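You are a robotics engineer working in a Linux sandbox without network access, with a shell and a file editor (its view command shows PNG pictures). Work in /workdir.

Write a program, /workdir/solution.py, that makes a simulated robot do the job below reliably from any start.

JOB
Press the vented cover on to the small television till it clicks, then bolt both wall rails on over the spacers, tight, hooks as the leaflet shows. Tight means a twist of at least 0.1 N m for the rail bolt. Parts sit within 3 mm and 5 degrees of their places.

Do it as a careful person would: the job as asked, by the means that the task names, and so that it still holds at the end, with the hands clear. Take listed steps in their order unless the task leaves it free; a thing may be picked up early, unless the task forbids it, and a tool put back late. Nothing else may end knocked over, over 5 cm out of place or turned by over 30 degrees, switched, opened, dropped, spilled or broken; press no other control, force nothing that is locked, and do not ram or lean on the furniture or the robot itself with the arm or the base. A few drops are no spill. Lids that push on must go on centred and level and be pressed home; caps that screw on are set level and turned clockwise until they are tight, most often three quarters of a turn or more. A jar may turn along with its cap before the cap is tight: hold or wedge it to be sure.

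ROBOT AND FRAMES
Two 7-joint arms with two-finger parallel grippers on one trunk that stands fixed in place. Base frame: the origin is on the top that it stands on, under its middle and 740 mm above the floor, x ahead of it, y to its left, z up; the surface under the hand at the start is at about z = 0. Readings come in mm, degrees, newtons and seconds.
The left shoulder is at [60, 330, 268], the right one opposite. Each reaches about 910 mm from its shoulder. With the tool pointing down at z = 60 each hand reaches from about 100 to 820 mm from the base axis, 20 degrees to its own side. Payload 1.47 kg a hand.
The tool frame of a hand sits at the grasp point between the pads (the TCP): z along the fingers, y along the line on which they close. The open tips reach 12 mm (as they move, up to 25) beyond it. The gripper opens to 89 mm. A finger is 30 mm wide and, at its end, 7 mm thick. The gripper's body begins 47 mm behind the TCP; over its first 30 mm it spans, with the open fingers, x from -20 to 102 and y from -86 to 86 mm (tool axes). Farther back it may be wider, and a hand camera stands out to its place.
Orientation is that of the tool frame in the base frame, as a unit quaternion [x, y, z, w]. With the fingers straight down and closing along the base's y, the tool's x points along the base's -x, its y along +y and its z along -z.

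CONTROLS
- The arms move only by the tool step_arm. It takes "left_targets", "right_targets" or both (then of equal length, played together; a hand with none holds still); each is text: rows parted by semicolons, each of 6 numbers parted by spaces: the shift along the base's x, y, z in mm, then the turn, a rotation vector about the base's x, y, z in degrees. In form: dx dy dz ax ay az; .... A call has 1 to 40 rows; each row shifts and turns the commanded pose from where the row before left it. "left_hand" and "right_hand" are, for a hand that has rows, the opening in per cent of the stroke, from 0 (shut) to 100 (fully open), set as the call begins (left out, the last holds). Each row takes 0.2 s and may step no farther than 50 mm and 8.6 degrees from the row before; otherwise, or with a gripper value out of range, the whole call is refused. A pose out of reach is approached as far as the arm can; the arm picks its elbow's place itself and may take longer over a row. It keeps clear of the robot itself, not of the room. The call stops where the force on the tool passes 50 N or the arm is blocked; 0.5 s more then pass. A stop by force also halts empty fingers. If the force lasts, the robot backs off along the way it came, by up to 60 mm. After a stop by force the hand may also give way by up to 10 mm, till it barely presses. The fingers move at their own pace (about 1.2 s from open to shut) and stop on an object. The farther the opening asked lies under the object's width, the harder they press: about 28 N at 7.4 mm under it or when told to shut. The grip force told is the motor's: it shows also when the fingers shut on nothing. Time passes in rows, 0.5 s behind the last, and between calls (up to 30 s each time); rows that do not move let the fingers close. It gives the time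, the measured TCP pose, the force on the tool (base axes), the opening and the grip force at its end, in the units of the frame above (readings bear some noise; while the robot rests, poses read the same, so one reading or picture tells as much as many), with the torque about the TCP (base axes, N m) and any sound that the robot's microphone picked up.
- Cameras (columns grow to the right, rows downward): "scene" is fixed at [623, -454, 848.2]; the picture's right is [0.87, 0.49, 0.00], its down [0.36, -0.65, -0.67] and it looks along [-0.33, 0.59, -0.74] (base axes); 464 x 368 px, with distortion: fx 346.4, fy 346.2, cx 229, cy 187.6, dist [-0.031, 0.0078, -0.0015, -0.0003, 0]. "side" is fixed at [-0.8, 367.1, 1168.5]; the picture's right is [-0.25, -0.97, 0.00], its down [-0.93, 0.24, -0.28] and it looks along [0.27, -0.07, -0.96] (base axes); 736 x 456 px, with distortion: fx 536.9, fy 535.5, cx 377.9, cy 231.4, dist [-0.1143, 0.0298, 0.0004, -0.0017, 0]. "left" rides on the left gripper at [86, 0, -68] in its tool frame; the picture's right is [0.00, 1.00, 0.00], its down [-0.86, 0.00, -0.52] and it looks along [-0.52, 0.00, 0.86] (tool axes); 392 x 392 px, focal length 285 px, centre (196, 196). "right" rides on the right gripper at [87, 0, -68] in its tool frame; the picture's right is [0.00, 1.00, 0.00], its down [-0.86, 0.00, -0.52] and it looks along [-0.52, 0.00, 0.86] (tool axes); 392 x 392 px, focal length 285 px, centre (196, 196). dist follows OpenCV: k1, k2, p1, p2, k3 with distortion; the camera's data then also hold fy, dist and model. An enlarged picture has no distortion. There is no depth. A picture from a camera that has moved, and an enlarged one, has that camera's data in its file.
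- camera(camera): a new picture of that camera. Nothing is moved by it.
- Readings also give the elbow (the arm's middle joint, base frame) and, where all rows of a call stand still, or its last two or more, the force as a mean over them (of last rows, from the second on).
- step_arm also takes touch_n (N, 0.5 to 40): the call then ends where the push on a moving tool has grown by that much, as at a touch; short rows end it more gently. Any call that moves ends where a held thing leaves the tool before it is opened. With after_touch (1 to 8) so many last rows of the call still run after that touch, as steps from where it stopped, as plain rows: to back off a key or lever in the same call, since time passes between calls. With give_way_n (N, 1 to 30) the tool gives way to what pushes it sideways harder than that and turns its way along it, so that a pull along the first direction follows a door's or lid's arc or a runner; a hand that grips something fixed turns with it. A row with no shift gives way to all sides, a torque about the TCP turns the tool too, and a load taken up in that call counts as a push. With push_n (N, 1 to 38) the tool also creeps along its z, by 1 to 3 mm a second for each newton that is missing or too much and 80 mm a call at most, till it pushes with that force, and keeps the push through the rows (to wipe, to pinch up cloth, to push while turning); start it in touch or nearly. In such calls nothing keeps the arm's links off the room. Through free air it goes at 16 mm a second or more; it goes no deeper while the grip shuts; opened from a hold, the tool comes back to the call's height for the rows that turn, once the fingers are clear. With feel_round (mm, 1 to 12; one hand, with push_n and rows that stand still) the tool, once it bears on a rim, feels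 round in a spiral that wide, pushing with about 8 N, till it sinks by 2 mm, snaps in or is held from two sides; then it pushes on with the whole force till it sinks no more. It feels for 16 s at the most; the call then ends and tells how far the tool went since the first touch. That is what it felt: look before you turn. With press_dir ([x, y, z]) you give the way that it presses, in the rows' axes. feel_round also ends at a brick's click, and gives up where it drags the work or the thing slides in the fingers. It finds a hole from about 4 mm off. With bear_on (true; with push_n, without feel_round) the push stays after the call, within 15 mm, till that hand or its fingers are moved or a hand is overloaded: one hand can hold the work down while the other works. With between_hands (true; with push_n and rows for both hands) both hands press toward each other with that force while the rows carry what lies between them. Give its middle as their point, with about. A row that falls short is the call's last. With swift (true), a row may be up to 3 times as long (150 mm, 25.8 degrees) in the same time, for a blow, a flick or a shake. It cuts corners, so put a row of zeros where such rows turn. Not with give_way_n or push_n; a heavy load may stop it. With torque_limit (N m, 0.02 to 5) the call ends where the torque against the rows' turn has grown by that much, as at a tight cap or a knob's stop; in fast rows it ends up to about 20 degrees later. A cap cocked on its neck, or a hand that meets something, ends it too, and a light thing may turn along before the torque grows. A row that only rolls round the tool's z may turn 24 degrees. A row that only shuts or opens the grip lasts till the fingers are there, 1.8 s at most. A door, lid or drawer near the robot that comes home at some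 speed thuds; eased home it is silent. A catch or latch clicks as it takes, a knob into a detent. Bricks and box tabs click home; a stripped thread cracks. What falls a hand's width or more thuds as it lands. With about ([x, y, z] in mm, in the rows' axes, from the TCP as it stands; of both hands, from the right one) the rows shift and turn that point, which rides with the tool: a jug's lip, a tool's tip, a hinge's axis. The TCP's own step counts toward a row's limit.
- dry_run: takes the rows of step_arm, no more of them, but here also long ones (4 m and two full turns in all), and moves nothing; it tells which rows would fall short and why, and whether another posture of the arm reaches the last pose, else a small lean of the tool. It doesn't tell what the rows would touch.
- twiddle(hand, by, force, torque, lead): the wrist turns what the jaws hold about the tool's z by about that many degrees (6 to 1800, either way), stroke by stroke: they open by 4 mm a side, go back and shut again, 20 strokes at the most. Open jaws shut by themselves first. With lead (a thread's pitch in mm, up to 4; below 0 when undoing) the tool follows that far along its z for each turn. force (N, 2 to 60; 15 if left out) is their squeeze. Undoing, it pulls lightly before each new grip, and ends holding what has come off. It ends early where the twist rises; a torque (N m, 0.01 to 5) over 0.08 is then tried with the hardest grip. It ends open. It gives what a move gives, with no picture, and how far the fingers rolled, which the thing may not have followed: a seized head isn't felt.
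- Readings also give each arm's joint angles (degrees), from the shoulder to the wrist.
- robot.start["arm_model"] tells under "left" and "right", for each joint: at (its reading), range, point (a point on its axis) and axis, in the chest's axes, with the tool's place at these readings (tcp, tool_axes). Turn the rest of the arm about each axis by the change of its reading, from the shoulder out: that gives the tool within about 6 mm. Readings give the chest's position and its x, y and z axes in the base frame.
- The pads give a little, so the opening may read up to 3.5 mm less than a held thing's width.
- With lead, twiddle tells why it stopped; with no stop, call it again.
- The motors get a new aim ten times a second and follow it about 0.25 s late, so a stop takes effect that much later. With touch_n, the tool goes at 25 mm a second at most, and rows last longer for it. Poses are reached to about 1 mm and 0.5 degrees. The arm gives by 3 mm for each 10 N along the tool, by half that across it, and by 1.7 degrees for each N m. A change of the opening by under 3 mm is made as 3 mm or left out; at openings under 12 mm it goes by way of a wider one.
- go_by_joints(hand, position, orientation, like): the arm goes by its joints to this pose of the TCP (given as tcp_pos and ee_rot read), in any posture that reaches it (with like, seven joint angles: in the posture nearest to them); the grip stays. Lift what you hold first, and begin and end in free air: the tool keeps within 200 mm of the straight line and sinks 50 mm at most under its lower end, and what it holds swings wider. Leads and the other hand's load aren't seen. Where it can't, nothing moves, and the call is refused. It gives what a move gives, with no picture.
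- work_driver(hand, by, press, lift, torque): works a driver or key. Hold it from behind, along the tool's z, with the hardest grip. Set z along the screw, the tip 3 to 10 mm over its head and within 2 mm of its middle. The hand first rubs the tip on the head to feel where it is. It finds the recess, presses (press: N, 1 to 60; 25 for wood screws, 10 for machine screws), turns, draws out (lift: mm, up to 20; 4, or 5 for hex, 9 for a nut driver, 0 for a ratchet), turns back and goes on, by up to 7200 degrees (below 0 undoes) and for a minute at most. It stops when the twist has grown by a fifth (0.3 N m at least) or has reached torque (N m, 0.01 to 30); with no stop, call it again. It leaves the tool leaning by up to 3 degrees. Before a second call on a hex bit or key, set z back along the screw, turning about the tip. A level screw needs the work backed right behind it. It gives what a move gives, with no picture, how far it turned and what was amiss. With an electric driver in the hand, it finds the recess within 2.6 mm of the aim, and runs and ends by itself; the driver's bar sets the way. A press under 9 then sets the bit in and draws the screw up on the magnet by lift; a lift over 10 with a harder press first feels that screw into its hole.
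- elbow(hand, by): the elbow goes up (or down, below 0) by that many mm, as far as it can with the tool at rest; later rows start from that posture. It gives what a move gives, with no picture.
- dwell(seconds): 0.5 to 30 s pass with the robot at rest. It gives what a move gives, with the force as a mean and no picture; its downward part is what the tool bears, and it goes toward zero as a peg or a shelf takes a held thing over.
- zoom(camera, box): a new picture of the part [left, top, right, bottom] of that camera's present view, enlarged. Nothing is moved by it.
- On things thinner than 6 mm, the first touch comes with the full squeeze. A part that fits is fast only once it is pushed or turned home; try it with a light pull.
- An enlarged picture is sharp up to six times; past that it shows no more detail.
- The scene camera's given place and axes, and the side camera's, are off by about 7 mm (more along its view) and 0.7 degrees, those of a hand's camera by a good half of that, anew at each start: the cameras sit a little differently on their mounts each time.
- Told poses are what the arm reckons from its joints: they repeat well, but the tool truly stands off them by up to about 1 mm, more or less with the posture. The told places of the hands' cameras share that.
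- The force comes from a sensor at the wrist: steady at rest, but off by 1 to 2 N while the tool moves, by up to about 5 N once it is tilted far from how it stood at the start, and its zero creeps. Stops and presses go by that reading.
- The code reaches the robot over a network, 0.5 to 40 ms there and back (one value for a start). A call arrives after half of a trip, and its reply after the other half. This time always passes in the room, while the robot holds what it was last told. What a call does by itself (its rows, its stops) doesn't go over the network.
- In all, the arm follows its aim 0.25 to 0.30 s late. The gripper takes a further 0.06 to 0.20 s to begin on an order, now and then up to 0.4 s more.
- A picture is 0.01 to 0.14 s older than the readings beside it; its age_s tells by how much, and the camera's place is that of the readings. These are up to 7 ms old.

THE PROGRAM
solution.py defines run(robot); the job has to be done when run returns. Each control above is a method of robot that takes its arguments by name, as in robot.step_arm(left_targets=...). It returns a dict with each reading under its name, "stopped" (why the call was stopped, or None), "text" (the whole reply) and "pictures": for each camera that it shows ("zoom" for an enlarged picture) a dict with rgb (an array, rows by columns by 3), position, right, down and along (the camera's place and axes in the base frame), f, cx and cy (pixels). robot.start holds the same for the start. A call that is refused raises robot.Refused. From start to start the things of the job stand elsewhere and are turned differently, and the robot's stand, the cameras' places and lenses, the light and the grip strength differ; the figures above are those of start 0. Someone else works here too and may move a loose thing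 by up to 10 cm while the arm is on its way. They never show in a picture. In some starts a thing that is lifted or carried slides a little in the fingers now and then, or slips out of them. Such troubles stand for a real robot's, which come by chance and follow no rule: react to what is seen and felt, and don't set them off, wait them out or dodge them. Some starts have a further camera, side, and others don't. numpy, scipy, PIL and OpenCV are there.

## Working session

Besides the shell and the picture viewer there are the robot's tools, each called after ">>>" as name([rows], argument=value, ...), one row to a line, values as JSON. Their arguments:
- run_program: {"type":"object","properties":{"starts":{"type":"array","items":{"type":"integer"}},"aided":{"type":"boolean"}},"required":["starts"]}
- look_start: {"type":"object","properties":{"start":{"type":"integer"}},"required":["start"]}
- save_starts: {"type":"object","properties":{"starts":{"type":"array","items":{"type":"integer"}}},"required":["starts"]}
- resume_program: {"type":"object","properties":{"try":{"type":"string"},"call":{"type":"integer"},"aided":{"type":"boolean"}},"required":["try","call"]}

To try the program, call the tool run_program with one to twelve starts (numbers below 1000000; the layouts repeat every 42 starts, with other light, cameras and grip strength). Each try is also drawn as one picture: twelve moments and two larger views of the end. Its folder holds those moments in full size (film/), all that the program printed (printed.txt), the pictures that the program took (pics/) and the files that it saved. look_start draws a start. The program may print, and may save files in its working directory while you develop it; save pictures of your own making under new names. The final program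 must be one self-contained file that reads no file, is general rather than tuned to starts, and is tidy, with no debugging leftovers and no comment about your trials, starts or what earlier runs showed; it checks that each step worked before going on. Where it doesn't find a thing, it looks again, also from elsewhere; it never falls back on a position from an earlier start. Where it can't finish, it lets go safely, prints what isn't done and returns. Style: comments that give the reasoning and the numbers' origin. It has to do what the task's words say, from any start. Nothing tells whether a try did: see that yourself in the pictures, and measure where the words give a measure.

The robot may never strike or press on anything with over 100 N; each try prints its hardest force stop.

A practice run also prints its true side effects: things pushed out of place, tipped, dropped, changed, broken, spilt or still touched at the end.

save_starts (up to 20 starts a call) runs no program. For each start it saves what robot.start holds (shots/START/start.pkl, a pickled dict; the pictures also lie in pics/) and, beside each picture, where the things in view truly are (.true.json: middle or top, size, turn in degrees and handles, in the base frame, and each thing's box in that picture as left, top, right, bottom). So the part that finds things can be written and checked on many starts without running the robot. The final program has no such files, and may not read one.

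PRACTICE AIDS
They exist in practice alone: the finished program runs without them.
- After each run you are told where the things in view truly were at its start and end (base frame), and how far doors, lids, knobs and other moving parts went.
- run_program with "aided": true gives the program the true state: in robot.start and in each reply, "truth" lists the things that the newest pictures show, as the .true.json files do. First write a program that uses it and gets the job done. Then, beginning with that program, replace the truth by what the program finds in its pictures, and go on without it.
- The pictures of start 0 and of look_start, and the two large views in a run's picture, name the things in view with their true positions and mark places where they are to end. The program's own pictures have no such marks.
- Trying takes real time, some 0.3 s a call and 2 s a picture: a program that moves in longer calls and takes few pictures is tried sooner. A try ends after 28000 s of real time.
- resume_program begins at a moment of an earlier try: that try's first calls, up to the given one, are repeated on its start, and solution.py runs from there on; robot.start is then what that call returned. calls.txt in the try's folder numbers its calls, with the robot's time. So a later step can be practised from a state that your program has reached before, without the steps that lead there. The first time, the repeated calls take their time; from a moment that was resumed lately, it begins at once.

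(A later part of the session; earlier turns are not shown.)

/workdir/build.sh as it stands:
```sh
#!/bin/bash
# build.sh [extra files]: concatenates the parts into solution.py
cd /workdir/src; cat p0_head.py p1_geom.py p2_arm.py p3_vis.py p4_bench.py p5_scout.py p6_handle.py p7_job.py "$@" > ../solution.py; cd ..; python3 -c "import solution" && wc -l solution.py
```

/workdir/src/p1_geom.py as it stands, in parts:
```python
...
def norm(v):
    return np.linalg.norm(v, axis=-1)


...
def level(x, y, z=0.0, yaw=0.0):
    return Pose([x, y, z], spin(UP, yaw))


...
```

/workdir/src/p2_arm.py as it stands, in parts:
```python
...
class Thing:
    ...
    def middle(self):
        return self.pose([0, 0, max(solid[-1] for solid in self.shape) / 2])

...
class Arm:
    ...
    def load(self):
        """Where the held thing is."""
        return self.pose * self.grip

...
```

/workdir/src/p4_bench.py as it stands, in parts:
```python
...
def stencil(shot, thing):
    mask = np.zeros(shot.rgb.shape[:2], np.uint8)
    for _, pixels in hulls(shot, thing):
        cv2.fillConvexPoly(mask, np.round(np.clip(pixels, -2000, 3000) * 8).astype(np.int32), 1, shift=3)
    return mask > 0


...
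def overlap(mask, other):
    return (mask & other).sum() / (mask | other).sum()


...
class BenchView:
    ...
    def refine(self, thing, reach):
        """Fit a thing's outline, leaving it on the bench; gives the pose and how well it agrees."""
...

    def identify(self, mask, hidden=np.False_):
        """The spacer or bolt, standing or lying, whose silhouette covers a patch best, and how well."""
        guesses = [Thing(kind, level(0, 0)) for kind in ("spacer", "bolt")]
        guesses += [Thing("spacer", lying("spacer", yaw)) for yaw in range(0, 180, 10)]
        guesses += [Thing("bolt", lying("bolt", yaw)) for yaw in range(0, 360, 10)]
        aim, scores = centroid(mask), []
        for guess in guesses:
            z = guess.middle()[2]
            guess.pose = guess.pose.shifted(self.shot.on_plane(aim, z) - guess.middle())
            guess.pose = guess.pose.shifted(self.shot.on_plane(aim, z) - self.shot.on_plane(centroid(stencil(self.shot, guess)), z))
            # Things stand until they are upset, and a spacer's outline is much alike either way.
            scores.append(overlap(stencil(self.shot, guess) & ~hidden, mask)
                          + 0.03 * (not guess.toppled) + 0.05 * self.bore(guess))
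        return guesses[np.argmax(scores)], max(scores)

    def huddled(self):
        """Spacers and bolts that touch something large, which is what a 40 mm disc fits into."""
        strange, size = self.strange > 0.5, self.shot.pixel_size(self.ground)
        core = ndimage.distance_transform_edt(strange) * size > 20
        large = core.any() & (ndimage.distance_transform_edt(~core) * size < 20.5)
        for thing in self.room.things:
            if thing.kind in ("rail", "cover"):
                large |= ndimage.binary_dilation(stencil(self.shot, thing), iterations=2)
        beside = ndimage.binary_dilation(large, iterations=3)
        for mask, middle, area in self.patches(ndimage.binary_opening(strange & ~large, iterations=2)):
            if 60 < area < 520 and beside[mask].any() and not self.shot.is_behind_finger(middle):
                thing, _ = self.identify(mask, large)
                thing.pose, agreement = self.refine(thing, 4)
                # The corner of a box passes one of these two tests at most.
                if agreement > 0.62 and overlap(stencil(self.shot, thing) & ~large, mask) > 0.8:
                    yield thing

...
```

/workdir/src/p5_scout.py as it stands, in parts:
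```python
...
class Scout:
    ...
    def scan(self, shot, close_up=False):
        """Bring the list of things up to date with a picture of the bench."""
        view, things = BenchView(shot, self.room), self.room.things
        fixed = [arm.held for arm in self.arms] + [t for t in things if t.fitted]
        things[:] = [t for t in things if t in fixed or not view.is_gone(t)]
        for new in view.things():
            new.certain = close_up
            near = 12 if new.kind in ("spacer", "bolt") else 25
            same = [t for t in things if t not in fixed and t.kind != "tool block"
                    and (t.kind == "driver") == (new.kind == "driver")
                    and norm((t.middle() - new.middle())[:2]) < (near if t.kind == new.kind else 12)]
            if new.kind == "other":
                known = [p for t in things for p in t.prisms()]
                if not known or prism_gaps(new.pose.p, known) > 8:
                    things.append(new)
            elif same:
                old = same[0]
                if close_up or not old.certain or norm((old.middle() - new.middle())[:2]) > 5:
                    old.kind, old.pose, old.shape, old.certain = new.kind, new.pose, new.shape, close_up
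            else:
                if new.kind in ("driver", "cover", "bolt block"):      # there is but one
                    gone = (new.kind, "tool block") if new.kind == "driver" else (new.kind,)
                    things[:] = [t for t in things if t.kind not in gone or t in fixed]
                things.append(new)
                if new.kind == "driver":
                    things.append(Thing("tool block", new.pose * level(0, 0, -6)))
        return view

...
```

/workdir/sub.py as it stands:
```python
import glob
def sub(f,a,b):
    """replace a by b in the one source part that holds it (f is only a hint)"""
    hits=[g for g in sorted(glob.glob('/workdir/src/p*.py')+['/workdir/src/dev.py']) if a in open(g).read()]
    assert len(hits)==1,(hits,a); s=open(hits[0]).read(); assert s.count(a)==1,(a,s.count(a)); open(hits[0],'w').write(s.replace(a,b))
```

```bash
cd /workdir && cat > /tmp/sc2.py <<'EOF'
import pickle,numpy as np
R=pickle.load(open('/tmp/sc.pkl','rb'))
for kind,ui,li in (('spacer',0,slice(2,20)),('bolt',1,slice(20,56))):
  for lying in (False,True):
    rs=[r for r in R if r['dist']<9 and r['kind']==kind and (45<r['tilt']<135)==lying]
    if not rs: continue
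    up=np.array([r['S'][ui] for r in rs]); ly=np.array([r['S'][2:].max() for r in rs])
    el=np.array([r['elev'] for r in rs]); px=np.array([r['px'] for r in rs])
    print(kind,'lying' if lying else 'upright',len(rs),'up pct',np.percentile(up,[0,1,5,50]).round(2),'ly-up pct',np.percentile(ly-up,[0,5,50,90,95,99,100]).round(3))
    for r,u,l in zip(rs,up,ly):
        if lying or l-u>0.06: print('   ',r['run'][5:],r['n'],r['res'],'px',round(r['px'],2),'el',round(r['elev']),'up',round(u,2),'ly',round(l,2),'B',r['B'][ui].round(1),r['B'][2+r['S'][2:].argmax()].round(1))
rs=[r for r in R if r['dist']>=9]
print('phantoms',len(rs))
for r in rs:
    if r['S'].max()>0.65: print('   ',r['run'][5:],r['n'],r['res'],r['middle'].round(),round(r['dist']),r['S'][:2].round(2),r['S'][2:].max().round(2))
EOF
python3 /tmp/sc2.py
```

```text
spacer upright 386 up pct [0.43 0.68 0.83 0.93] ly-up pct [-0.091 -0.069 -0.03   0.007  0.021  0.099  0.13 ]
    025_start118 50 784 px 1.27 el 42 up 0.68 ly 0.75 B -1.0 0.0
    025_start132 60 784 px 1.18 el 49 up 0.73 ly 0.84 B -1.0 0.0
    025_start132 80 784 px 1.23 el 47 up 0.68 ly 0.77 B -1.0 0.0
    025_start132 82 392 px 1.3 el 45 up 0.71 ly 0.78 B -0.6 0.0
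    025_start132 171 392 px 1.08 el 28 up 0.49 ly 0.58 B -1.0 0.0
    028_start132 60 784 px 1.18 el 49 up 0.74 ly 0.85 B -1.0 0.0
    028_start132 141 392 px 1.09 el 28 up 0.43 ly 0.56 B -0.3 0.0
    028_start132 148 392 px 1.09 el 28 up 0.43 ly 0.54 B -0.4 0.0
    028_start149 51 784 px 1.33 el 42 up 0.8 ly 0.9 B 1.0 0.0
    029_start142 82 392 px 1.26 el 30 up 0.7 ly 0.79 B -1.0 0.0
spacer lying 15 up pct [0.81 0.81 0.81 0.84] ly-up pct [0.013 0.013 0.05  0.093 0.104 0.108 0.109]
    029_start142 248 784 px 0.92 el 72 up 0.89 ly 0.94 B -1.0 -1.0
    029_start142 253 784 px 0.45 el 68 up 0.85 ly 0.87 B -1.0 0.0
    029_start142 255 392 px 0.69 el 64 up 0.81 ly 0.89 B -1.0 -1.0
    029_start142 262 784 px 0.45 el 68 up 0.82 ly 0.87 B -1.0 0.0
    029_start142 264 392 px 0.71 el 42 up 0.81 ly 0.92 B -1.0 0.0
    029_start142 271 784 px 0.45 el 68 up 0.84 ly 0.89 B -1.0 0.0
    029_start142 273 392 px 0.71 el 42 up 0.91 ly 0.93 B -1.0 1.0
    029_start142 280 784 px 0.45 el 68 up 0.82 ly 0.9 B -1.0 0.7
    029_start142 282 392 px 0.71 el 42 up 0.9 ly 0.92 B -1.0 1.0
    029_start142 289 784 px 0.45 el 68 up 0.84 ly 0.9 B -1.0 0.9
    029_start142 291 392 px 0.71 el 42 up 0.9 ly 0.92 B -1.0 1.0
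    029_start142 298 784 px 0.45 el 68 up 0.82 ly 0.88 B -1.0 -0.7
    029_start142 302 392 px 0.71 el 48 up 0.91 ly 0.93 B -1.0 1.0
    029_start142 310 784 px 0.45 el 68 up 0.83 ly 0.94 B -1.0 0.0
    029_start142 312 392 px 0.71 el 42 up 0.89 ly 0.91 B -1.0 1.0
bolt upright 692 up pct [0.46 0.54 0.79 0.88] ly-up pct [-0.508 -0.43  -0.298 -0.063 -0.007  0.123  0.21 ]
    025_start118 385 784 px 1.39 el 38 up 0.5 ly 0.59 B 0.0 0.0
    025_start118 385 784 px 1.39 el 38 up 0.46 ly 0.59 B 0.0 0.0
    025_start127 218 392 px 0.85 el 30 up 0.46 ly 0.67 B 0.0 0.0
    025_start129 275 392 px 0.95 el 28 up 0.55 ly 0.72 B 0.0 0.0
    025_start134 196 392 px 0.96 el 27 up 0.49 ly 0.69 B 0.0 0.0
    028_start137 271 392 px 0.9 el 27 up 0.62 ly 0.74 B 0.0 0.0
    028_start137 384 392 px 0.64 el 38 up 0.48 ly 0.66 B 0.0 0.0
    028_start137 389 392 px 0.66 el 30 up 0.47 ly 0.67 B 0.0 0.0
    028_start155 199 392 px 0.85 el 31 up 0.52 ly 0.69 B 0.0 0.0
bolt lying 8 up pct [0.24 0.24 0.24 0.24] ly-up pct [0.45  0.475 0.539 0.542 0.542 0.542 0.542]
    029_start143 525 784 px 0.9 el 79 up 0.37 ly 0.82 B 0.0 0.0
    029_start143 530 784 px 0.45 el 69 up 0.26 ly 0.78 B 0.0 0.0
    029_start143 535 784 px 0.45 el 69 up 0.25 ly 0.79 B 0.0 0.0
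    029_start143 540 784 px 0.45 el 69 up 0.24 ly 0.78 B 0.0 0.0
    029_start143 545 784 px 0.45 el 69 up 0.24 ly 0.78 B 0.0 0.0
    029_start143 550 784 px 0.45 el 69 up 0.24 ly 0.78 B 0.0 0.0
    029_start143 555 784 px 0.45 el 69 up 0.24 ly 0.78 B 0.0 0.0
    029_start143 560 784 px 0.45 el 69 up 0.24 ly 0.78 B 0.0 0.0
phantoms 31
    025_start126 211 392 [ 155. -198.   12.] 65 [0.43 0.79] 0.49
    025_start126 231 392 [ 155. -184.   12.] 51 [0.37 0.84] 0.41
    028_start126 205 392 [168. -18.  12.] 22 [0.32 0.66] 0.41
    028_start155 338 392 [ 207. -428.   12.] 241 [0.58 0.34] 0.71
    028_start165 192 392 [ 120. -116.   12.] 207 [0.59 0.44] 0.68
```

```bash
cd /workdir && cat > /tmp/e.py <<'EOF'
from sub import sub
sub('', '''    def identify(self, mask, hidden=np.False_):
        """The spacer or bolt, standing or lying, whose silhouette covers a patch best, and how well."""
        guesses = [Thing(kind, level(0, 0)) for kind in ("spacer", "bolt")]
        guesses += [Thing("spacer", lying("spacer", yaw)) for yaw in range(0, 180, 10)]
        guesses += [Thing("bolt", lying("bolt", yaw)) for yaw in range(0, 360, 10)]
''', '''    def identify(self, mask, hidden=None):
        """The spacer or bolt whose silhouette covers a patch best, and how well.

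        What is partly `hidden` is taken to stand: too little of it shows to tell otherwise.
        """
        guesses = [Thing(kind, level(0, 0)) for kind in ("spacer", "bolt")]
        if hidden is None:
            hidden = np.False_
            guesses += [Thing("spacer", lying("spacer", yaw)) for yaw in range(0, 180, 10)]
            guesses += [Thing("bolt", lying("bolt", yaw)) for yaw in range(0, 360, 10)]
''')
sub('', '''                thing.pose, agreement = self.refine(thing, 4)
                # The corner of a box passes one of these two tests at most.
                if agreement > 0.62 and overlap(stencil(self.shot, thing) & ~large, mask) > 0.8:''',
'''                thing.pose, agreement = self.refine(thing, 5)
                # The corner of a box passes one of these two tests at most.
                if agreement > 0.62 and overlap(stencil(self.shot, thing) & ~large, mask) > 0.78:''')
sub('', '''            near = 12 if new.kind in ("spacer", "bolt") else 25
''', '''            near = 16 if new.kind in ("spacer", "bolt") else 25
''')
sub('', '''                old = same[0]
                if close_up or not old.certain or norm((old.middle() - new.middle())[:2]) > 5:
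''', '''                old = same[0]
                # From afar or aslant a part that stands can seem to lie.
                doubtful = new.toppled and not old.toppled and old.kind != "other"
                if close_up or not (doubtful or old.certain and norm((old.middle() - new.middle())[:2]) < 5):
''')
EOF
python3 /tmp/e.py 2>&1 || PYTHONPATH=/workdir python3 /tmp/e.py; ./build.sh dev.py && time python3 /tmp/det.py runs/025_* runs/028_* runs/029_*
```

```text
1987 solution.py
good 1166 odd 18
real	4m5.550s
user	6m8.823s
sys	0m2.788s
```

View /workdir/v/a.png

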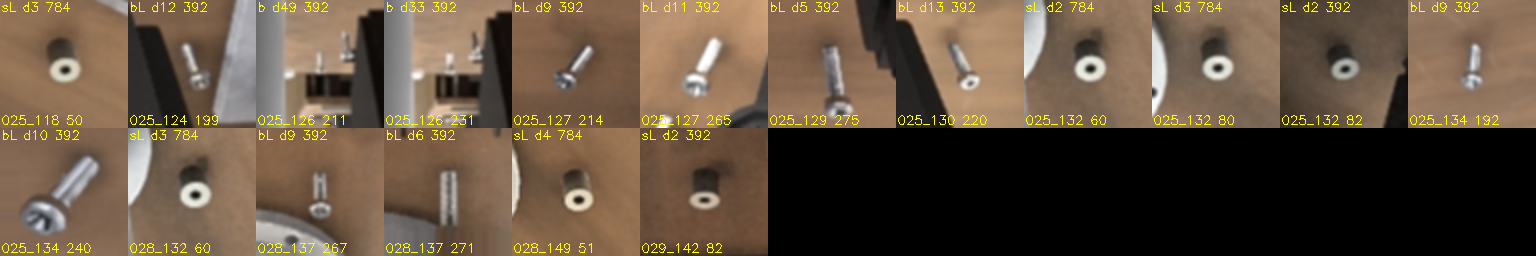

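>>> run_program(starts=[183,177,178,180,181,186,187,188,189,190,192,193], aided=true)

```text
start 183: the program ran to its end; ended at 587 s after 471 calls; force stops 0; side effects: none; picture: runs/030_start183/film.png
truly, at the start (base frame, mm): rail spacer middle [526.0, 466.0, 7.0], turned -74.0 degrees; rail spacer middle [366.0, 309.0, 7.0], turned -84.0 degrees; rail spacer middle [466.0, 433.0, 7.0], turned 22.0 degrees; rail spacer middle [531.0, 369.0, 7.0], turned 24.0 degrees; short wall rail middle [191.0, -223.0, 13.0], turned 84.0 degrees; short wall rail middle [321.0, -292.0, 13.0], turned 91.0 degrees; vented cover middle [310.0, 420.0, 19.0], turned -87.0 degrees; rail bolt middle [184.0, -448.0, 13.0], turned 164.0 degrees; rail bolt middle [431.0, -435.0, 13.0], turned 70.0 degrees; rail bolt middle [488.0, -376.0, 13.0], turned 17.0 degrees; rail bolt middle [176.0, -329.0, 13.0], turned -154.0 degrees; electric cross screwdriver middle [506.0, -269.0, 159.0], turned -57.0 degrees; way bar (green end pushed in: it drives in; red: o middle [502.0, -271.0, 108.0], slid to 5.0 (shut -5.0, open 5.0); small television middle [357.0, 60.0, 33.0], turned -90.0 degrees; electric cross screwdriver shaft middle [506.0, -268.0, 55.0], turned to 0.0 degrees (shut 0.0, open 360.0); tool block middle [507.0, -268.0, 35.0], turned -57.0 degrees
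truly, at the end (base frame, mm): rail spacer middle [301.0, 10.0, 62.0], turned -164.0 degrees; rail spacer middle [400.0, 110.0, 62.0], turned -82.0 degrees; rail spacer middle [300.0, 110.0, 62.0], turned -83.0 degrees; rail spacer middle [401.0, 10.0, 62.0], turned -22.0 degrees; short wall rail middle [351.0, 10.0, 82.0], turned -90.0 degrees; short wall rail middle [349.0, 110.0, 82.0], turned -90.0 degrees; vented cover middle [350.0, 60.0, 56.0], turned -90.0 degrees
truly, parts that move: way bar (green end pushed in: it drives in; red: o slides from -5 (shut) to 5 (open) mm: 5 at the start, 5 to 5 on the way, 5 at the end; electric cross screwdriver shaft turns from 0 (shut) to 360 (open) degrees: 0 at the start, -7659.8 to 0 on the way, -7659.8 at the end
Done: the cover is on and both rails are bolted tight.
calls 430 cpu 37

start 177: the program ran to its end; ended at 564 s after 449 calls; force stops 0; side effects: none; picture: runs/030_start177/film.png
truly, at the start (base frame, mm): rail spacer middle [376.0, 497.0, 7.0], turned -127.0 degrees; rail spacer middle [484.0, 488.0, 7.0], turned 52.0 degrees; rail spacer middle [415.0, 525.0, 7.0], turned -123.0 degrees; rail spacer middle [508.0, 430.0, 7.0], turned 166.0 degrees; short wall rail middle [219.0, -482.0, 13.0], turned 60.0 degrees; short wall rail middle [279.0, -357.0, 13.0], turned 88.0 degrees; vented cover middle [229.0, 422.0, 19.0], turned -69.0 degrees; rail bolt middle [209.0, -276.0, 13.0], turned -89.0 degrees; rail bolt middle [152.0, -248.0, 13.0], turned -153.0 degrees; rail bolt middle [426.0, -410.0, 13.0], turned 131.0 degrees; rail bolt middle [403.0, -289.0, 13.0], turned -120.0 degrees; small television middle [357.0, 10.0, 33.0], turned -90.0 degrees; electric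 cross screwdriver middle [511.0, -334.0, 159.0], turned -99.0 degrees; leaflet middle [631.0, 10.0, 133.0], turned -90.0 degrees; way bar (green end pushed in: it drives in; red: o middle [507.0, -333.0, 108.0], slid to 5.0 (shut -5.0, open 5.0); electric cross screwdriver shaft middle [512.0, -334.0, 55.0], turned to 0.0 degrees (shut 0.0, open 360.0)
truly, at the end (base frame, mm): rail spacer middle [299.0, 60.0, 62.0], turned 158.0 degrees; rail spacer middle [400.0, -41.0, 62.0], turned -7.0 degrees; rail spacer middle [399.0, 59.0, 62.0], turned 161.0 degrees; rail spacer middle [300.0, -40.0, 62.0], turned 76.0 degrees; short wall rail middle [350.0, 60.0, 82.0], turned -90.0 degrees; short wall rail middle [351.0, -40.0, 82.0], turned -90.0 degrees; vented cover middle [350.0, 10.0, 56.0], turned -90.0 degrees; coin middle [170.0, 792.0, 209.0], turned -90.0 degrees; coin middle [120.0, 802.0, 209.0], turned -90.0 degrees
truly, parts that move: way bar (green end pushed in: it drives in; red: o slides from -5 (shut) to 5 (open) mm: 5 at the start, 5 to 5 on the way, 5 at the end; electric cross screwdriver shaft turns from 0 (shut) to 360 (open) degrees: 0 at the start, -7571.8 to 0 on the way, -7571.8 at the end
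Done: the cover is on and both rails are bolted tight.
calls 408 cpu 31

start 178: the program ran to its end; ended at 588 s after 461 calls; force stops 0; side effects: none; picture: runs/030_start178/film.png
truly, at the start (base frame, mm): rail spacer middle [464.0, 583.0, 7.0], turned 12.0 degrees; rail spacer middle [401.0, 553.0, 7.0], turned -19.0 degrees; rail spacer middle [454.0, 484.0, 7.0], turned -145.0 degrees; rail spacer middle [336.0, 624.0, 7.0], turned -59.0 degrees; short wall rail middle [359.0, -184.0, 13.0], turned -93.0 degrees; short wall rail middle [289.0, -254.0, 13.0], turned 81.0 degrees; vented cover middle [244.0, 469.0, 19.0], turned -65.0 degrees; rail bolt middle [447.0, -294.0, 13.0], turned 82.0 degrees; rail bolt middle [478.0, -360.0, 13.0], turned 40.0 degrees; rail bolt middle [146.0, -219.0, 13.0], turned 50.0 degrees; rail bolt middle [84.0, -100.0, 13.0], turned -63.0 degrees; electric cross screwdriver middle [555.0, -205.0, 159.0], turned -106.0 degrees; leaflet middle [631.0, 110.0, 133.0], turned -90.0 degrees; small television middle [357.0, 110.0, 33.0], turned -90.0 degrees; way bar (green end pushed in: it drives in; red: o middle [551.0, -204.0, 108.0], slid to 5.0 (shut -5.0, open 5.0); cross screwdriver middle [567.0, 467.0, 15.0], turned -74.0 degrees
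truly, at the end (base frame, mm): rail spacer middle [300.0, 61.0, 62.0], turned -122.0 degrees; rail spacer middle [301.0, 161.0, 62.0], turned -95.0 degrees; rail spacer middle [400.0, 60.0, 62.0], turned 110.0 degrees; rail spacer middle [400.0, 160.0, 62.0], turned -58.0 degrees; short wall rail middle [350.0, 60.0, 82.0], turned -90.0 degrees; short wall rail middle [351.0, 161.0, 82.0], turned -90.0 degrees; vented cover middle [350.0, 111.0, 56.0], turned -90.0 degrees; rail bolt middle [400.0, 61.0, 62.0], turned 80.0 degrees; rail bolt middle [300.0, 61.0, 62.0], turned 104.0 degrees; rail bolt middle [300.0, 161.0, 62.0], turned -70.0 degrees; rail bolt middle [400.0, 161.0, 62.0], turned 158.0 degrees
truly, parts that move: way bar (green end pushed in: it drives in; red: o slides from -5 (shut) to 5 (open) mm: 5 at the start, 5 to 5 on the way, 5 at the end; electric cross screwdriver shaft turns from 0 (shut) to 360 (open) degrees: 0 at the start, -7649.5 to 0 on the way, -7649.5 at the end
Done: the cover is on and both rails are bolted tight.
calls 420 cpu 30

start 180: the program ran to its end; ended at 583 s after 465 calls; force stops 0; side effects: none; picture: runs/030_start180/film.png
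truly, at the start (base frame, mm): rail spacer middle [461.0, 411.0, 7.0], turned 1.0 degrees; rail spacer middle [448.0, 492.0, 7.0], turned 174.0 degrees; rail spacer middle [288.0, 644.0, 7.0], turned -115.0 degrees; rail spacer middle [412.0, 514.0, 7.0], turned -115.0 degrees; short wall rail middle [322.0, -173.0, 13.0], turned -88.0 degrees; short wall rail middle [300.0, -259.0, 13.0], turned 86.0 degrees; vented cover middle [293.0, 471.0, 19.0], turned -174.0 degrees; rail bolt middle [433.0, -240.0, 13.0], turned 65.0 degrees; rail bolt middle [244.0, -403.0, 13.0], turned 113.0 degrees; rail bolt middle [232.0, -353.0, 13.0], turned 116.0 degrees; electric cross screwdriver middle [509.0, -221.0, 159.0], turned -95.0 degrees; way bar (green end pushed in: it drives in; red: o middle [504.0, -220.0, 108.0], slid to 5.0 (shut -5.0, open 5.0); leaflet middle [631.0, 110.0, 133.0], turned -90.0 degrees; electric cross screwdriver shaft middle [510.0, -221.0, 55.0], turned to 0.0 degrees (shut 0.0, open 360.0); small television middle [357.0, 110.0, 33.0], turned -90.0 degrees; tool block middle [510.0, -221.0, 35.0], turned -95.0 degrees
truly, at the end (base frame, mm): rail spacer middle [400.0, 160.0, 62.0], turned -65.0 degrees; rail spacer middle [300.0, 60.0, 62.0], turned 122.0 degrees; rail spacer middle [301.0, 159.0, 62.0], turned 170.0 degrees; rail spacer middle [401.0, 60.0, 62.0], turned 170.0 degrees; short wall rail middle [351.0, 60.0, 82.0], turned -90.0 degrees; short wall rail middle [350.0, 160.0, 82.0], turned -90.0 degrees; vented cover middle [350.0, 110.0, 56.0], turned -90.0 degrees; rail bolt middle [300.0, 60.0, 62.0], turned 37.0 degrees; coin middle [170.0, 892.0, 209.0], turned -90.0 degrees; coin middle [120.0, 902.0, 209.0],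 turned -90.0 degrees
truly, parts that move: way bar (green end pushed in: it drives in; red: o slides from -5 (shut) to 5 (open) mm: 5 at the start, 5 to 5 on the way, 5 at the end; electric cross screwdriver shaft turns from 0 (shut) to 360 (open) degrees: 0 at the start, -7615.2 to 0 on the way, -7615.2 at the end
174 TROUBLE fit_spacer (3,) the spacer has been moved
Done: the cover is on and both rails are bolted tight.
calls 423 cpu 30

start 181: the program ran to its end; ended at 557 s after 454 calls; force stops 0; side effects: none; picture: runs/030_start181/film.png
truly, at the start (base frame, mm): rail spacer middle [435.0, 286.0, 7.0], turned -32.0 degrees; rail spacer middle [181.0, 79.0, 7.0], turned 59.0 degrees; rail spacer middle [415.0, 94.0, 7.0], turned 151.0 degrees; rail spacer middle [301.0, 88.0, 7.0], turned 1.0 degrees; short wall rail middle [332.0, -477.0, 13.0], turned -89.0 degrees; short wall rail middle [80.0, -507.0, 13.0], turned -167.0 degrees; vented cover middle [280.0, 246.0, 19.0], turned -128.0 degrees; rail bolt middle [427.0, -528.0, 13.0], turned 42.0 degrees; rail bolt middle [479.0, -484.0, 13.0], turned -119.0 degrees; rail bolt middle [481.0, -565.0, 13.0], turned -53.0 degrees; rail bolt middle [470.0, -605.0, 13.0], turned -139.0 degrees; leaflet middle [631.0, -190.0, 133.0], turned -90.0 degrees; small television middle [357.0, -190.0, 33.0], turned -90.0 degrees; cross screwdriver middle [547.0, 159.0, 15.0], turned -81.0 degrees; electric cross screwdriver middle [555.0, -490.0, 159.0], turned -75.0 degrees; way bar (green end pushed in: it drives in; red: o middle [551.0, -492.0, 108.0], slid to 5.0 (shut -5.0, open 5.0)
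truly, at the end (base frame, mm): rail spacer middle [400.0, -240.0, 62.0], turned -122.0 degrees; rail spacer middle [401.0, -139.0, 62.0], turned 28.0 degrees; rail spacer middle [300.0, -240.0, 62.0], turned 165.0 degrees; rail spacer middle [300.0, -141.0, 62.0], turned -20.0 degrees; short wall rail middle [351.0, -140.0, 82.0], turned -89.0 degrees; short wall rail middle [350.0, -240.0, 82.0], turned 90.0 degrees; vented cover middle [350.0, -189.0, 56.0], turned -90.0 degrees; rail bolt middle [300.0, -139.0, 62.0], turned 135.0 degrees; rail bolt middle [400.0, -139.0, 62.0], turned -22.0 degrees; rail bolt middle [400.0, -239.0, 62.0], turned 1.0 degrees; rail bolt middle [300.0, -239.0, 62.0], turned -62.0 degrees; coin middle [170.0, 592.0, 209.0], turned -90.0 degrees
truly, parts that move: way bar (green end pushed in: it drives in; red: o slides from -5 (shut) to 5 (open) mm: 5 at the start, 5 to 5 on the way, 5 at the end; electric cross screwdriver shaft turns from 0 (shut) to 360 (open) degrees: 0 at the start, -7680.6 to 0 on the way, -7680.6 at the end
215 TROUBLE fit_rail (0, 1) the rail is not where it was
351 TROUBLE tighten (0,) the driver has been moved
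Done: the cover is on and both rails are bolted tight.
calls 411 cpu 36

start 186: the program ran to its end; ended at 616 s after 469 calls; force stops 0; side effects: none; picture: runs/030_start186/film.png
truly, at the start (base frame, mm): rail spacer middle [479.0, 278.0, 7.0], turned -81.0 degrees; rail spacer middle [153.0, -14.0, 7.0], turned 104.0 degrees; rail spacer middle [469.0, 233.0, 7.0], turned -82.0 degrees; short wall rail middle [119.0, -546.0, 13.0], turned 56.0 degrees; short wall rail middle [154.0, -161.0, 13.0], turned -161.0 degrees; vented cover middle [269.0, 366.0, 19.0], turned 105.0 degrees; rail bolt middle [431.0, -384.0, 13.0], turned -116.0 degrees; rail bolt middle [413.0, -449.0, 13.0], turned 142.0 degrees; rail bolt middle [337.0, -400.0, 13.0], turned 44.0 degrees; rail bolt middle [538.0, -532.0, 13.0], turned 34.0 degrees; electric cross screwdriver middle [551.0, -442.0, 159.0], turned -94.0 degrees; way bar (green end pushed in: it drives in; red: o middle [546.0, -442.0, 108.0], slid to 5.0 (shut -5.0, open 5.0); electric cross screwdriver shaft middle [551.0, -442.0, 55.0], turned to 0.0 degrees (shut 0.0, open 360.0); tool block middle [552.0, -442.0, 35.0], turned -94.0 degrees; small television middle [357.0, -90.0, 33.0], turned -90.0 degrees; leaflet middle [631.0, -90.0, 133.0], turned -90.0 degrees
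truly, at the end (base frame, mm): rail spacer middle [397.0, -138.0, 62.0], turned -172.0 degrees; rail spacer middle [296.0, -37.0, 62.0], turned -127.0 degrees; short wall rail middle [348.0, -138.0, 82.0], turned -90.0 degrees; short wall rail middle [345.0, -38.0, 82.0], turned -90.0 degrees; vented cover middle [347.0, -87.0, 56.0], turned -90.0 degrees; rail bolt middle [297.0, -37.0, 62.0], turned 139.0 degrees; rail bolt middle [397.0, -38.0, 62.0], turned 114.0 degrees; rail bolt middle [397.0, -138.0, 62.0], turned 78.0 degrees; rail bolt middle [297.0, -137.0, 62.0], turned 79.0 degrees
truly, parts that move: way bar (green end pushed in: it drives in; red: o slides from -5 (shut) to 5 (open) mm: 5 at the start, 5 to 5 on the way, 5 at the end; electric cross screwdriver shaft turns from 0 (shut) to 360 (open) degrees: 0 at the start, -7633.2 to 0 on the way, -7633.2 at the end
140 TROUBLE fit_spacer (1,) the spacer does not sit in its well
292 TROUBLE fit_bolt (1,) the bolt is not where it was
Done: the cover is on and both rails are bolted tight.
calls 425 cpu 34

start 187: the program ran to its end; ended at 573 s after 450 calls; force stops 0; side effects: none; picture: runs/030_start187/film.png
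truly, at the start (base frame, mm): rail spacer middle [413.0, 524.0, 7.0], turned -50.0 degrees; rail spacer middle [405.0, 562.0, 7.0], turned -135.0 degrees; rail spacer middle [303.0, 396.0, 7.0], turned 17.0 degrees; rail spacer middle [360.0, 426.0, 7.0], turned -91.0 degrees; short wall rail middle [254.0, -181.0, 13.0], turned -88.0 degrees; short wall rail middle [380.0, -244.0, 13.0], turned 92.0 degrees; vented cover middle [242.0, 527.0, 19.0], turned 80.0 degrees; rail bolt middle [415.0, -373.0, 13.0], turned 180.0 degrees; electric cross screwdriver middle [553.0, -252.0, 159.0], turned -101.0 degrees; small television middle [357.0, 110.0, 33.0], turned -90.0 degrees; way bar (green end pushed in: it drives in; red: o middle [549.0, -251.0, 108.0], slid to 5.0 (shut -5.0, open 5.0); leaflet middle [631.0, 110.0, 133.0], turned -90.0 degrees; electric cross screwdriver shaft middle [554.0, -252.0, 55.0], turned to 0.0 degrees (shut 0.0, open 360.0); tool block middle [554.0, -252.0, 35.0], turned -101.0 degrees; cross screwdriver middle [518.0, 498.0, 15.0], turned -78.0 degrees
truly, at the end (base frame, mm): rail spacer middle [400.0, 59.0, 62.0], turned -50.0 degrees; rail spacer middle [299.0, 59.0, 62.0], turned 150.0 degrees; rail spacer middle [400.0, 160.0, 62.0], turned -13.0 degrees; rail spacer middle [299.0, 160.0, 62.0], turned 178.0 degrees; short wall rail middle [350.0, 160.0, 82.0], turned -90.0 degrees; short wall rail middle [352.0, 59.0, 82.0], turned -90.0 degrees; vented cover middle [350.0, 110.0, 56.0], turned -90.0 degrees; rail bolt middle [300.0, 60.0, 62.0], turned -166.0 degrees; coin middle [170.0, 892.0, 209.0], turned -90.0 degrees; coin middle [120.0, 902.0, 209.0], turned -90.0 degrees
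truly, parts that move: way bar (green end pushed in: it drives in; red: o slides from -5 (shut) to 5 (open) mm: 5 at the start, 5 to 5 on the way, 5 at the end; electric cross screwdriver shaft turns from 0 (shut) to 360 (open) degrees: 0 at the start, -7720.5 to 0 on the way, -7720.5 at the end
Done: the cover is on and both rails are bolted tight.
calls 409 cpu 32

start 188: the program ran to its end; ended at 648 s after 553 calls; force stops 0; side effects: none; picture: runs/030_start188/film.png
truly, at the start (base frame, mm): rail spacer middle [422.0, 323.0, 7.0], turned 77.0 degrees; rail spacer middle [461.0, 321.0, 7.0], turned -116.0 degrees; rail spacer middle [362.0, 410.0, 7.0], turned -100.0 degrees; rail spacer middle [493.0, 454.0, 7.0], turned 75.0 degrees; short wall rail middle [349.0, -290.0, 13.0], turned -91.0 degrees; short wall rail middle [325.0, -355.0, 13.0], turned 82.0 degrees; vented cover middle [216.0, 385.0, 19.0], turned -91.0 degrees; rail bolt middle [108.0, -494.0, 13.0], turned -71.0 degrees; rail bolt middle [178.0, -469.0, 13.0], turned -62.0 degrees; rail bolt middle [202.0, -435.0, 13.0], turned -67.0 degrees; rail bolt middle [344.0, -478.0, 13.0], turned 73.0 degrees; small television middle [357.0, 10.0, 33.0], turned -90.0 degrees; leaflet middle [631.0, 10.0, 133.0], turned -90.0 degrees; cross screwdriver middle [586.0, 392.0, 15.0], turned -66.0 degrees
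truly, at the end (base frame, mm): rail spacer middle [301.0, 59.0, 62.0], turned 18.0 degrees; rail spacer middle [401.0, -40.0, 62.0], turned -161.0 degrees; rail spacer middle [401.0, 59.0, 62.0], turned -144.0 degrees; rail spacer middle [300.0, -40.0, 62.0], turned -29.0 degrees; short wall rail middle [350.0, -40.0, 82.0], turned -90.0 degrees; short wall rail middle [351.0, 59.0, 82.0], turned -91.0 degrees; vented cover middle [351.0, 10.0, 56.0], turned -90.0 degrees; rail bolt middle [301.0, 60.0, 62.0], turned 67.0 degrees; rail bolt middle [401.0, 60.0, 62.0], turned -92.0 degrees; rail bolt middle [401.0, -40.0, 62.0], turned -64.0 degrees; rail bolt middle [301.0, -40.0, 62.0], turned 72.0 degrees
truly, parts that move: way bar (green end pushed in: it drives in; red: o slides from -5 (shut) to 5 (open) mm: 5 at the start, 5 to 5 on the way, 5 at the end; electric cross screwdriver shaft turns from 0 (shut) to 360 (open) degrees: 0 at the start, -7718.8 to 0 on the way, -7718.8 at the end
212 TROUBLE fit_rail (2, 3) the rail has been moved
299 TROUBLE fit_bolt (1,) the bolt slipped out of the fingers
388 TROUBLE fit_bolt (3,) a bolt had first to be moved to a free spot
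419 TROUBLE fit_bolt (3,) a bolt had first to be moved to a free spot
Done: the cover is on and both rails are bolted tight.
calls 503 cpu 45

start 189: the program ran to its end; ended at 601 s after 466 calls; force stops 0; side effects: none; picture: runs/030_start189/film.png
truly, at the start (base frame, mm): rail spacer middle [367.0, 647.0, 7.0], turned -112.0 degrees; rail spacer middle [356.0, 568.0, 7.0], turned 131.0 degrees; rail spacer middle [350.0, 701.0, 7.0], turned 131.0 degrees; rail spacer middle [251.0, 490.0, 7.0], turned -179.0 degrees; short wall rail middle [148.0, -167.0, 13.0], turned 163.0 degrees; short wall rail middle [432.0, -137.0, 13.0], turned 7.0 degrees; vented cover middle [181.0, 627.0, 19.0], turned 23.0 degrees; rail bolt middle [485.0, -150.0, 13.0], turned 75.0 degrees; rail bolt middle [283.0, -96.0, 13.0], turned 76.0 degrees; rail bolt middle [223.0, -283.0, 13.0], turned 141.0 degrees; rail bolt middle [398.0, -305.0, 13.0], turned -139.0 degrees; electric cross screwdriver middle [607.0, -89.0, 159.0], turned -57.0 degrees; leaflet middle [631.0, 210.0, 133.0], turned -90.0 degrees; small television middle [357.0, 210.0, 33.0], turned -90.0 degrees; way bar (green end pushed in: it drives in; red: o middle [603.0, -91.0, 108.0], slid to 5.0 (shut -5.0, open 5.0); electric cross screwdriver shaft middle [608.0, -88.0, 55.0], turned to 0.0 degrees (shut 0.0, open 360.0)
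truly, at the end (base frame, mm): rail spacer middle [401.0, 159.0, 62.0], turned -173.0 degrees; rail spacer middle [300.0, 259.0, 62.0], turned 71.0 degrees; rail spacer middle [300.0, 160.0, 62.0], turned 41.0 degrees; rail spacer middle [400.0, 259.0, 62.0], turned 151.0 degrees; short wall rail middle [350.0, 260.0, 82.0], turned -90.0 degrees; short wall rail middle [350.0, 160.0, 82.0], turned -90.0 degrees; vented cover middle [350.0, 210.0, 56.0], turned -90.0 degrees; rail bolt middle [400.0, 160.0, 62.0], turned 121.0 degrees; rail bolt middle [400.0, 260.0, 62.0], turned -41.0 degrees; rail bolt middle [300.0, 260.0, 62.0], turned 52.0 degrees; rail bolt middle [300.0, 160.0, 62.0], turned 144.0 degrees
truly, parts that move: way bar (green end pushed in: it drives in; red: o slides from -5 (shut) to 5 (open) mm: 5 at the start, 5 to 5 on the way, 5 at the end; electric cross screwdriver shaft turns from 0 (shut) to 360 (open) degrees: 0 at the start, -7668.2 to 0 on the way, -7668.2 at the end
Done: the cover is on and both rails are bolted tight.
calls 425 cpu 42

start 190: the program ran to its end; ended at 569 s after 471 calls; force stops 0; side effects: none; picture: runs/030_start190/film.png
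truly, at the start (base frame, mm): rail spacer middle [381.0, 578.0, 7.0], turned 61.0 degrees; rail spacer middle [449.0, 606.0, 7.0], turned 134.0 degrees; rail spacer middle [138.0, 476.0, 7.0], turned 152.0 degrees; rail spacer middle [476.0, 484.0, 7.0], turned 13.0 degrees; short wall rail middle [311.0, -70.0, 13.0], turned -87.0 degrees; short wall rail middle [332.0, -141.0, 13.0], turned 86.0 degrees; vented cover middle [235.0, 673.0, 19.0], turned 132.0 degrees; rail bolt middle [100.0, -37.0, 13.0], turned -105.0 degrees; rail bolt middle [180.0, -75.0, 13.0], turned 17.0 degrees; rail bolt middle [234.0, -270.0, 13.0], turned 78.0 degrees; rail bolt middle [129.0, 42.0, 13.0], turned -87.0 degrees; electric cross screwdriver middle [558.0, -136.0, 159.0], turned -72.0 degrees; way bar (green end pushed in: it drives in; red: o middle [554.0, -137.0, 108.0], slid to 5.0 (shut -5.0, open 5.0); electric cross screwdriver shaft middle [559.0, -135.0, 55.0], turned to 0.0 degrees (shut 0.0, open 360.0); tool block middle [559.0, -135.0, 35.0], turned -72.0 degrees; leaflet middle [631.0, 210.0, 133.0], turned -90.0 degrees
truly, at the end (base frame, mm): rail spacer middle [400.0, 260.0, 62.0], turned 104.0 degrees; rail spacer middle [301.0, 161.0, 62.0], turned 59.0 degrees; rail spacer middle [300.0, 260.0, 62.0], turned 63.0 degrees; short wall rail middle [350.0, 260.0, 82.0], turned -90.0 degrees; short wall rail middle [351.0, 160.0, 82.0], turned -90.0 degrees; vented cover middle [350.0, 210.0, 56.0], turned -90.0 degrees; rail bolt middle [300.0, 260.0, 62.0], turned 150.0 degrees; rail bolt middle [400.0, 160.0, 62.0], turned -148.0 degrees; rail bolt middle [300.0, 160.0, 62.0], turned -13.0 degrees; rail bolt middle [400.0, 260.0, 62.0], turned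 124.0 degrees
truly, parts that move: way bar (green end pushed in: it drives in; red: o slides from -5 (shut) to 5 (open) mm: 5 at the start, 5 to 5 on the way, 5 at the end; electric cross screwdriver shaft turns from 0 (shut) to 360 (open) degrees: 0 at the start, -7766.7 to 0 on the way, -7766.7 at the end
137 TROUBLE fit_spacer (1,) the left arm was stopped: stopped (left hand): the held thing left the tool; the commanded pose is now the measured one
Done: the cover is on and both rails are bolted tight.
calls 427 cpu 35

start 192: the program ran to its end; ended at 586 s after 461 calls; force stops 0; side effects: none; picture: runs/030_start192/film.png
truly, at the start (base frame, mm): rail spacer middle [388.0, 563.0, 7.0], turned 20.0 degrees; rail spacer middle [289.0, 717.0, 7.0], turned 137.0 degrees; rail spacer middle [383.0, 485.0, 7.0], turned -127.0 degrees; rail spacer middle [385.0, 432.0, 7.0], turned 9.0 degrees; short wall rail middle [285.0, -134.0, 13.0], turned -88.0 degrees; short wall rail middle [270.0, -205.0, 13.0], turned 87.0 degrees; vented cover middle [143.0, 500.0, 19.0], turned 93.0 degrees; rail bolt middle [101.0, -122.0, 13.0], turned -171.0 degrees; rail bolt middle [97.0, -188.0, 13.0], turned 120.0 degrees; rail bolt middle [272.0, -352.0, 13.0], turned -30.0 degrees; rail bolt middle [197.0, -323.0, 13.0], turned -50.0 degrees; electric cross screwdriver middle [506.0, -166.0, 159.0], turned -112.0 degrees; cross screwdriver middle [473.0, 531.0, 15.0], turned -93.0 degrees; leaflet middle [581.0, 160.0, 133.0], turned -90.0 degrees; small television middle [307.0, 160.0, 33.0], turned -90.0 degrees; way bar (green end pushed in: it drives in; red: o middle [502.0, -165.0, 108.0], slid to 5.0 (shut -5.0, open 5.0)
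truly, at the end (base frame, mm): rail spacer middle [350.0, 108.0, 62.0], turned -24.0 degrees; rail spacer middle [249.0, 109.0, 62.0], turned 17.0 degrees; rail spacer middle [249.0, 210.0, 62.0], turned -38.0 degrees; rail spacer middle [350.0, 209.0, 62.0], turned -6.0 degrees; short wall rail middle [300.0, 209.0, 82.0], turned -90.0 degrees; short wall rail middle [299.0, 109.0, 82.0], turned -90.0 degrees; vented cover middle [299.0, 159.0, 56.0], turned -91.0 degrees; rail bolt middle [350.0, 209.0, 62.0], turned 38.0 degrees; rail bolt middle [250.0, 210.0, 62.0], turned -30.0 degrees; rail bolt middle [249.0, 110.0, 62.0], turned -104.0 degrees; rail bolt middle [349.0, 109.0, 62.0], turned -125.0 degrees
truly, parts that move: way bar (green end pushed in: it drives in; red: o slides from -5 (shut) to 5 (open) mm: 5 at the start, 5 to 5 on the way, 5 at the end; electric cross screwdriver shaft turns from 0 (shut) to 360 (open) degrees: 0 at the start, -7589 to 0 on the way, -7589 at the end
221 TROUBLE fit_rail (0, 1) the rail slipped out of the fingers
Done: the cover is on and both rails are bolted tight.
calls 419 cpu 33

start 193: the program ran to its end; ended at 609 s after 492 calls; force stops 0; side effects: none; picture: runs/030_start193/film.png
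truly, at the start (base frame, mm): rail spacer middle [362.0, 335.0, 7.0], turned -15.0 degrees; rail spacer middle [424.0, 220.0, 7.0], turned -119.0 degrees; rail spacer middle [397.0, 142.0, 7.0], turned 156.0 degrees; short wall rail middle [69.0, -595.0, 13.0], turned -72.0 degrees; short wall rail middle [285.0, -473.0, 13.0], turned -91.0 degrees; vented cover middle [241.0, 215.0, 19.0], turned -79.0 degrees; rail bolt middle [97.0, -425.0, 13.0], turned 175.0 degrees; rail bolt middle [275.0, -411.0, 13.0], turned 20.0 degrees; rail bolt middle [462.0, -571.0, 13.0], turned 44.0 degrees; rail bolt middle [210.0, -645.0, 13.0], turned 97.0 degrees; leaflet middle [581.0, -140.0, 133.0], turned -90.0 degrees; small television middle [307.0, -140.0, 33.0], turned -90.0 degrees; cross screwdriver middle [502.0, 224.0, 15.0], turned -88.0 degrees
truly, at the end (base frame, mm): rail spacer middle [351.0, -90.0, 62.0], turned -145.0 degrees; rail spacer middle [251.0, -89.0, 62.0], turned -9.0 degrees; rail spacer middle [350.0, -190.0, 62.0], turned 81.0 degrees; short wall rail middle [300.0, -189.0, 82.0], turned -90.0 degrees; short wall rail middle [300.0, -90.0, 82.0], turned -91.0 degrees; vented cover middle [300.0, -140.0, 56.0], turned -90.0 degrees
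truly, parts that move: way bar (green end pushed in: it drives in; red: o slides from -5 (shut) to 5 (open) mm: 5 at the start, 5 to 5 on the way, 5 at the end; electric cross screwdriver shaft turns from 0 (shut) to 360 (open) degrees: 0 at the start, -8774.7 to 0 on the way, -8774.7 at the end
168 TROUBLE fit_spacer (2,) the left arm was stopped: stopped (left hand): the held thing left the tool; the commanded pose is now the measured one
Done: the cover is on and both rails are bolted tight.
calls 448 cpu 40
```

```bash
cd /workdir && python3 summ.py runs/030_* 2>&1 | cut -c1-260 | head -80; awk '$1>=200 && $1<=250' runs/030_start181/notes.txt | cut -c1-400
```

```text
030_start177 calls 404 | 81 hand cover 1 [0. 0.2 1.6] 0.1 0.47 | 213 rail error (array([-0.7, 1.1]), 0.18) | 253 rail error (array([0.6, 0.6]), 0.52) | 393 drive 0.0 3.4 [-0.5 -1.9] [ 0.06 -0.09 0.11] ['heard: click', 'stopped: the twist has grown']
030_start178 calls 416 | 171 spacer felt 0.0 | 267 peek bolt off(tool) [ 2.1 -0.3 0.3] tilt 2 0.1 yaw | 280 bolt touch 2 2.6 | 306 bolt touch 2.4 [-0.1 0.5] | 399 drive 0.0 3.2 [-0.2 -1.9] [0.04 0.03 0.1 ] ['heard: click', 'stopped: the twist has grown']
030_start180 calls 419 | 73 hand cover 1 [-0. -0.1 0.7] 0.1 0.43 | 82 cover touch 2.6 | 174!fit_spacer (3,) the spacer has been moved | 251 rail error (array([-0. , -0.7]), 0.45) | 384 drive 0.0 1.2 [-1.6 -1.1] [ 0.06 -0.01 0.11] ['heard: click', 'stopped: the
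030_start181 calls 408 | 215!fit_rail (0, 1) the rail is not where it was | 287 bolt touch 2.3 [-0.3 -0.2] | 351!tighten (0,) the driver has been moved | 360 peek driver off(tool) [2.4 1.1 0. ] tilt 1 0.1 yaw 0 | 362 peek driver off(tool) [2.4 1.2 0.5] tilt 1 
030_start183 calls 426 | 203 hand spacer 1 [ 0. -0.1 1.6] 5.4 0.9 | 203 peek spacer off(tool) [0.6 0.2 0. ] tilt 6 0.2 yaw | 205 hand spacer 1 [ 0. -0.1 1.5] 5.0 0.83 | 205 peek spacer off(tool) [1. 0.6 0. ] tilt 6 0.1 yaw | 228 hand rail 1 [ 0. -0. -3.8] -0.5
030_start186 calls 421 | 76 hand cover 1 [0. 1.1 0.7] 0.8 0.28 | 76 peek cover off(tool) [ 4.2 0. -0.7] tilt 0 0.1 yaw 0 | 79 hand cover 1 [ 0. -1.9 -0.5] -0.0 0.3 | 79 peek cover off(tool) [ 5. -0.3 -1.6] tilt 0 0.2 yaw 0 | 131 hand spacer 1 [0. 0.1 2.3] 0.2 
030_start187 calls 405 | 80 hand cover 1 [ 0. -0. 1.3] 0.6 0.48 | 85 cover touch 2.5 | 165 spacer felt 0.0 | 246 rail error (array([1.3, 0.1]), -0.1) | 260 peek bolt off(tool) [-0.4 0.8 -0. ] tilt 3 0.2 yaw | 262 peek bolt off(tool) [-0.1 1.2 -0.2] tilt 3 0.3 
030_start188 calls 499 | 92 peek cover off(tool) [ 0.1 -0.4 -0. ] tilt 3 0.1 yaw 0 | 94 peek cover off(tool) [-0.1 -0.2 0.6] tilt 3 0.1 yaw 0 | 212!fit_rail (2, 3) the rail has been moved | 249 hand rail 1 [ 0. -0.1 -2.1] -2.4 0.86 | 284 bolt touch 2.5 [-0.4 0
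030_start189 calls 421 | 108 hand cover 1 [ 0. -0.1 1.7] 0.4 0.43 | 141 spacer felt -0.3 | 294 bolt touch 2.2 [-0.4 0.4] | 386 drive 0.0 3.2 [-2.6 0.1] [ 0.07 -0.04 0.12] ['heard: click', 'stopped: the twist has grown']
030_start190 calls 423 | 83 hand cover 1 [ 0. -0.2 1.4] 0.2 0.43 | 86 hand cover 1 [-0. 0.1 -3.8] -0.4 0.42 | 86 peek cover off(tool) [0.9 0.1 5.4] tilt 1 0.1 yaw 0 | 137!fit_spacer (1,) the left arm was stopped: stopped (left hand): the held thing left the to
030_start192 calls 415 | 68 hand cover 1 [ 0. -2.1 1. ] 0.4 0.43 | 68 peek cover off(tool) [-0.2 -5.1 -0.3] tilt 0 0.1 yaw 0 | 71 peek cover off(tool) [-0.1 -4.6 -0.1] tilt 0 0.1 yaw 0 | 197 hand rail 1 [-0. -0. -3.8] 2.0 1.03 | 221!fit_rail (0, 1) the rail sl
030_start193 calls 445 | 151 spacer felt -0.0 | 168!fit_spacer (2,) the left arm was stopped: stopped (left hand): the held thing left the tool; the commanded pose is now the measured one | 249 rail error (array([ 0.9, -0.7]), 0.48) | 312 bolt touch 2.4 [0.7 0
200 in hand rail 1 [ 0.  -0.   0.8] -1.2 1.0
200 peek rail off(tool) [ 0.2 -0.7 -0.8] tilt 0 0.1 yaw 0
203 in hand rail 1 [0.  0.  0.1] -0.2 1.01
203 peek rail off(tool) [-1.  -0.3 -0.8] tilt 0 0.2 yaw 1
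205   ring 0.97 1.09
205 mark 3 spacer [ 0.8 -0. ]
208 rail touch 0.3
211   slot 0.87 1.0 [1.  0.9]
212   slot 1.0 1.0 [-0.1  0.4]
212 rail error (array([0.5, 0.7]), -0.25)
215 TROUBLE fit_rail (0, 1) the rail is not where it was
215 truth [('l spacer', [400.0, -240.0, 62.0], -122.0, 0), ('l spacer', [401.0, -140.0, 62.0], 28.0, 0), ('l spacer', [300.0, -241.0, 62.0], 166.0, 0), ('l spacer', [300.0, -141.0, 62.0], -20.0, 0), ('all rail', [351.0, -139.0, 82.0], -90.0, 0), ('all rail', [80.0, -507.0, 13.0], -167.0, 0), ('ed cover', [350.0, -190.0, 56.0], -90.0, 0), ('ail bolt', [427.0, -528.0, 13.0], 42.0, 0), ('ail bolt', [
218 bore 0.0 0.93
218 measure rail 0.93 [ 0.2 -0.2  0. ]
221 bore 0.0 0.93
221 measure rail 0.93 [0.2 0.1 0. ]
226 grip rail right 34.0 [1.3 0.4 0. ] 0
228 in hand rail 1 [ 0.   0.1 -0.1] 0.2 0.98
228 peek rail off(tool) [-0.1  0.3 -0.6] tilt 0 0.3 yaw 0
232 in hand rail 1 [ 0.   0.1 -0.9] -0.7 1.05
232 peek rail off(tool) [-0.2 -0.4  2.1] tilt 2 0.3 yaw 0
234   ring 1.0 0.68
234 mark 1 spacer [-0.1 -0.2]
237 rail touch 3.8
240   slot 0.96 0.96 [0.1 0.5]
241   slot 1.0 0.96 [ 0.7 -0.2]
241 rail error (array([0.4, 0.1]), -0.4)
245 bore 0.0 0.78
245 measure bolt 0.78 [0.5 0.4 0. ]
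248 bore 0.0 0.69
248 measure bolt 0.69 [0.3 0.1 0. ]
```

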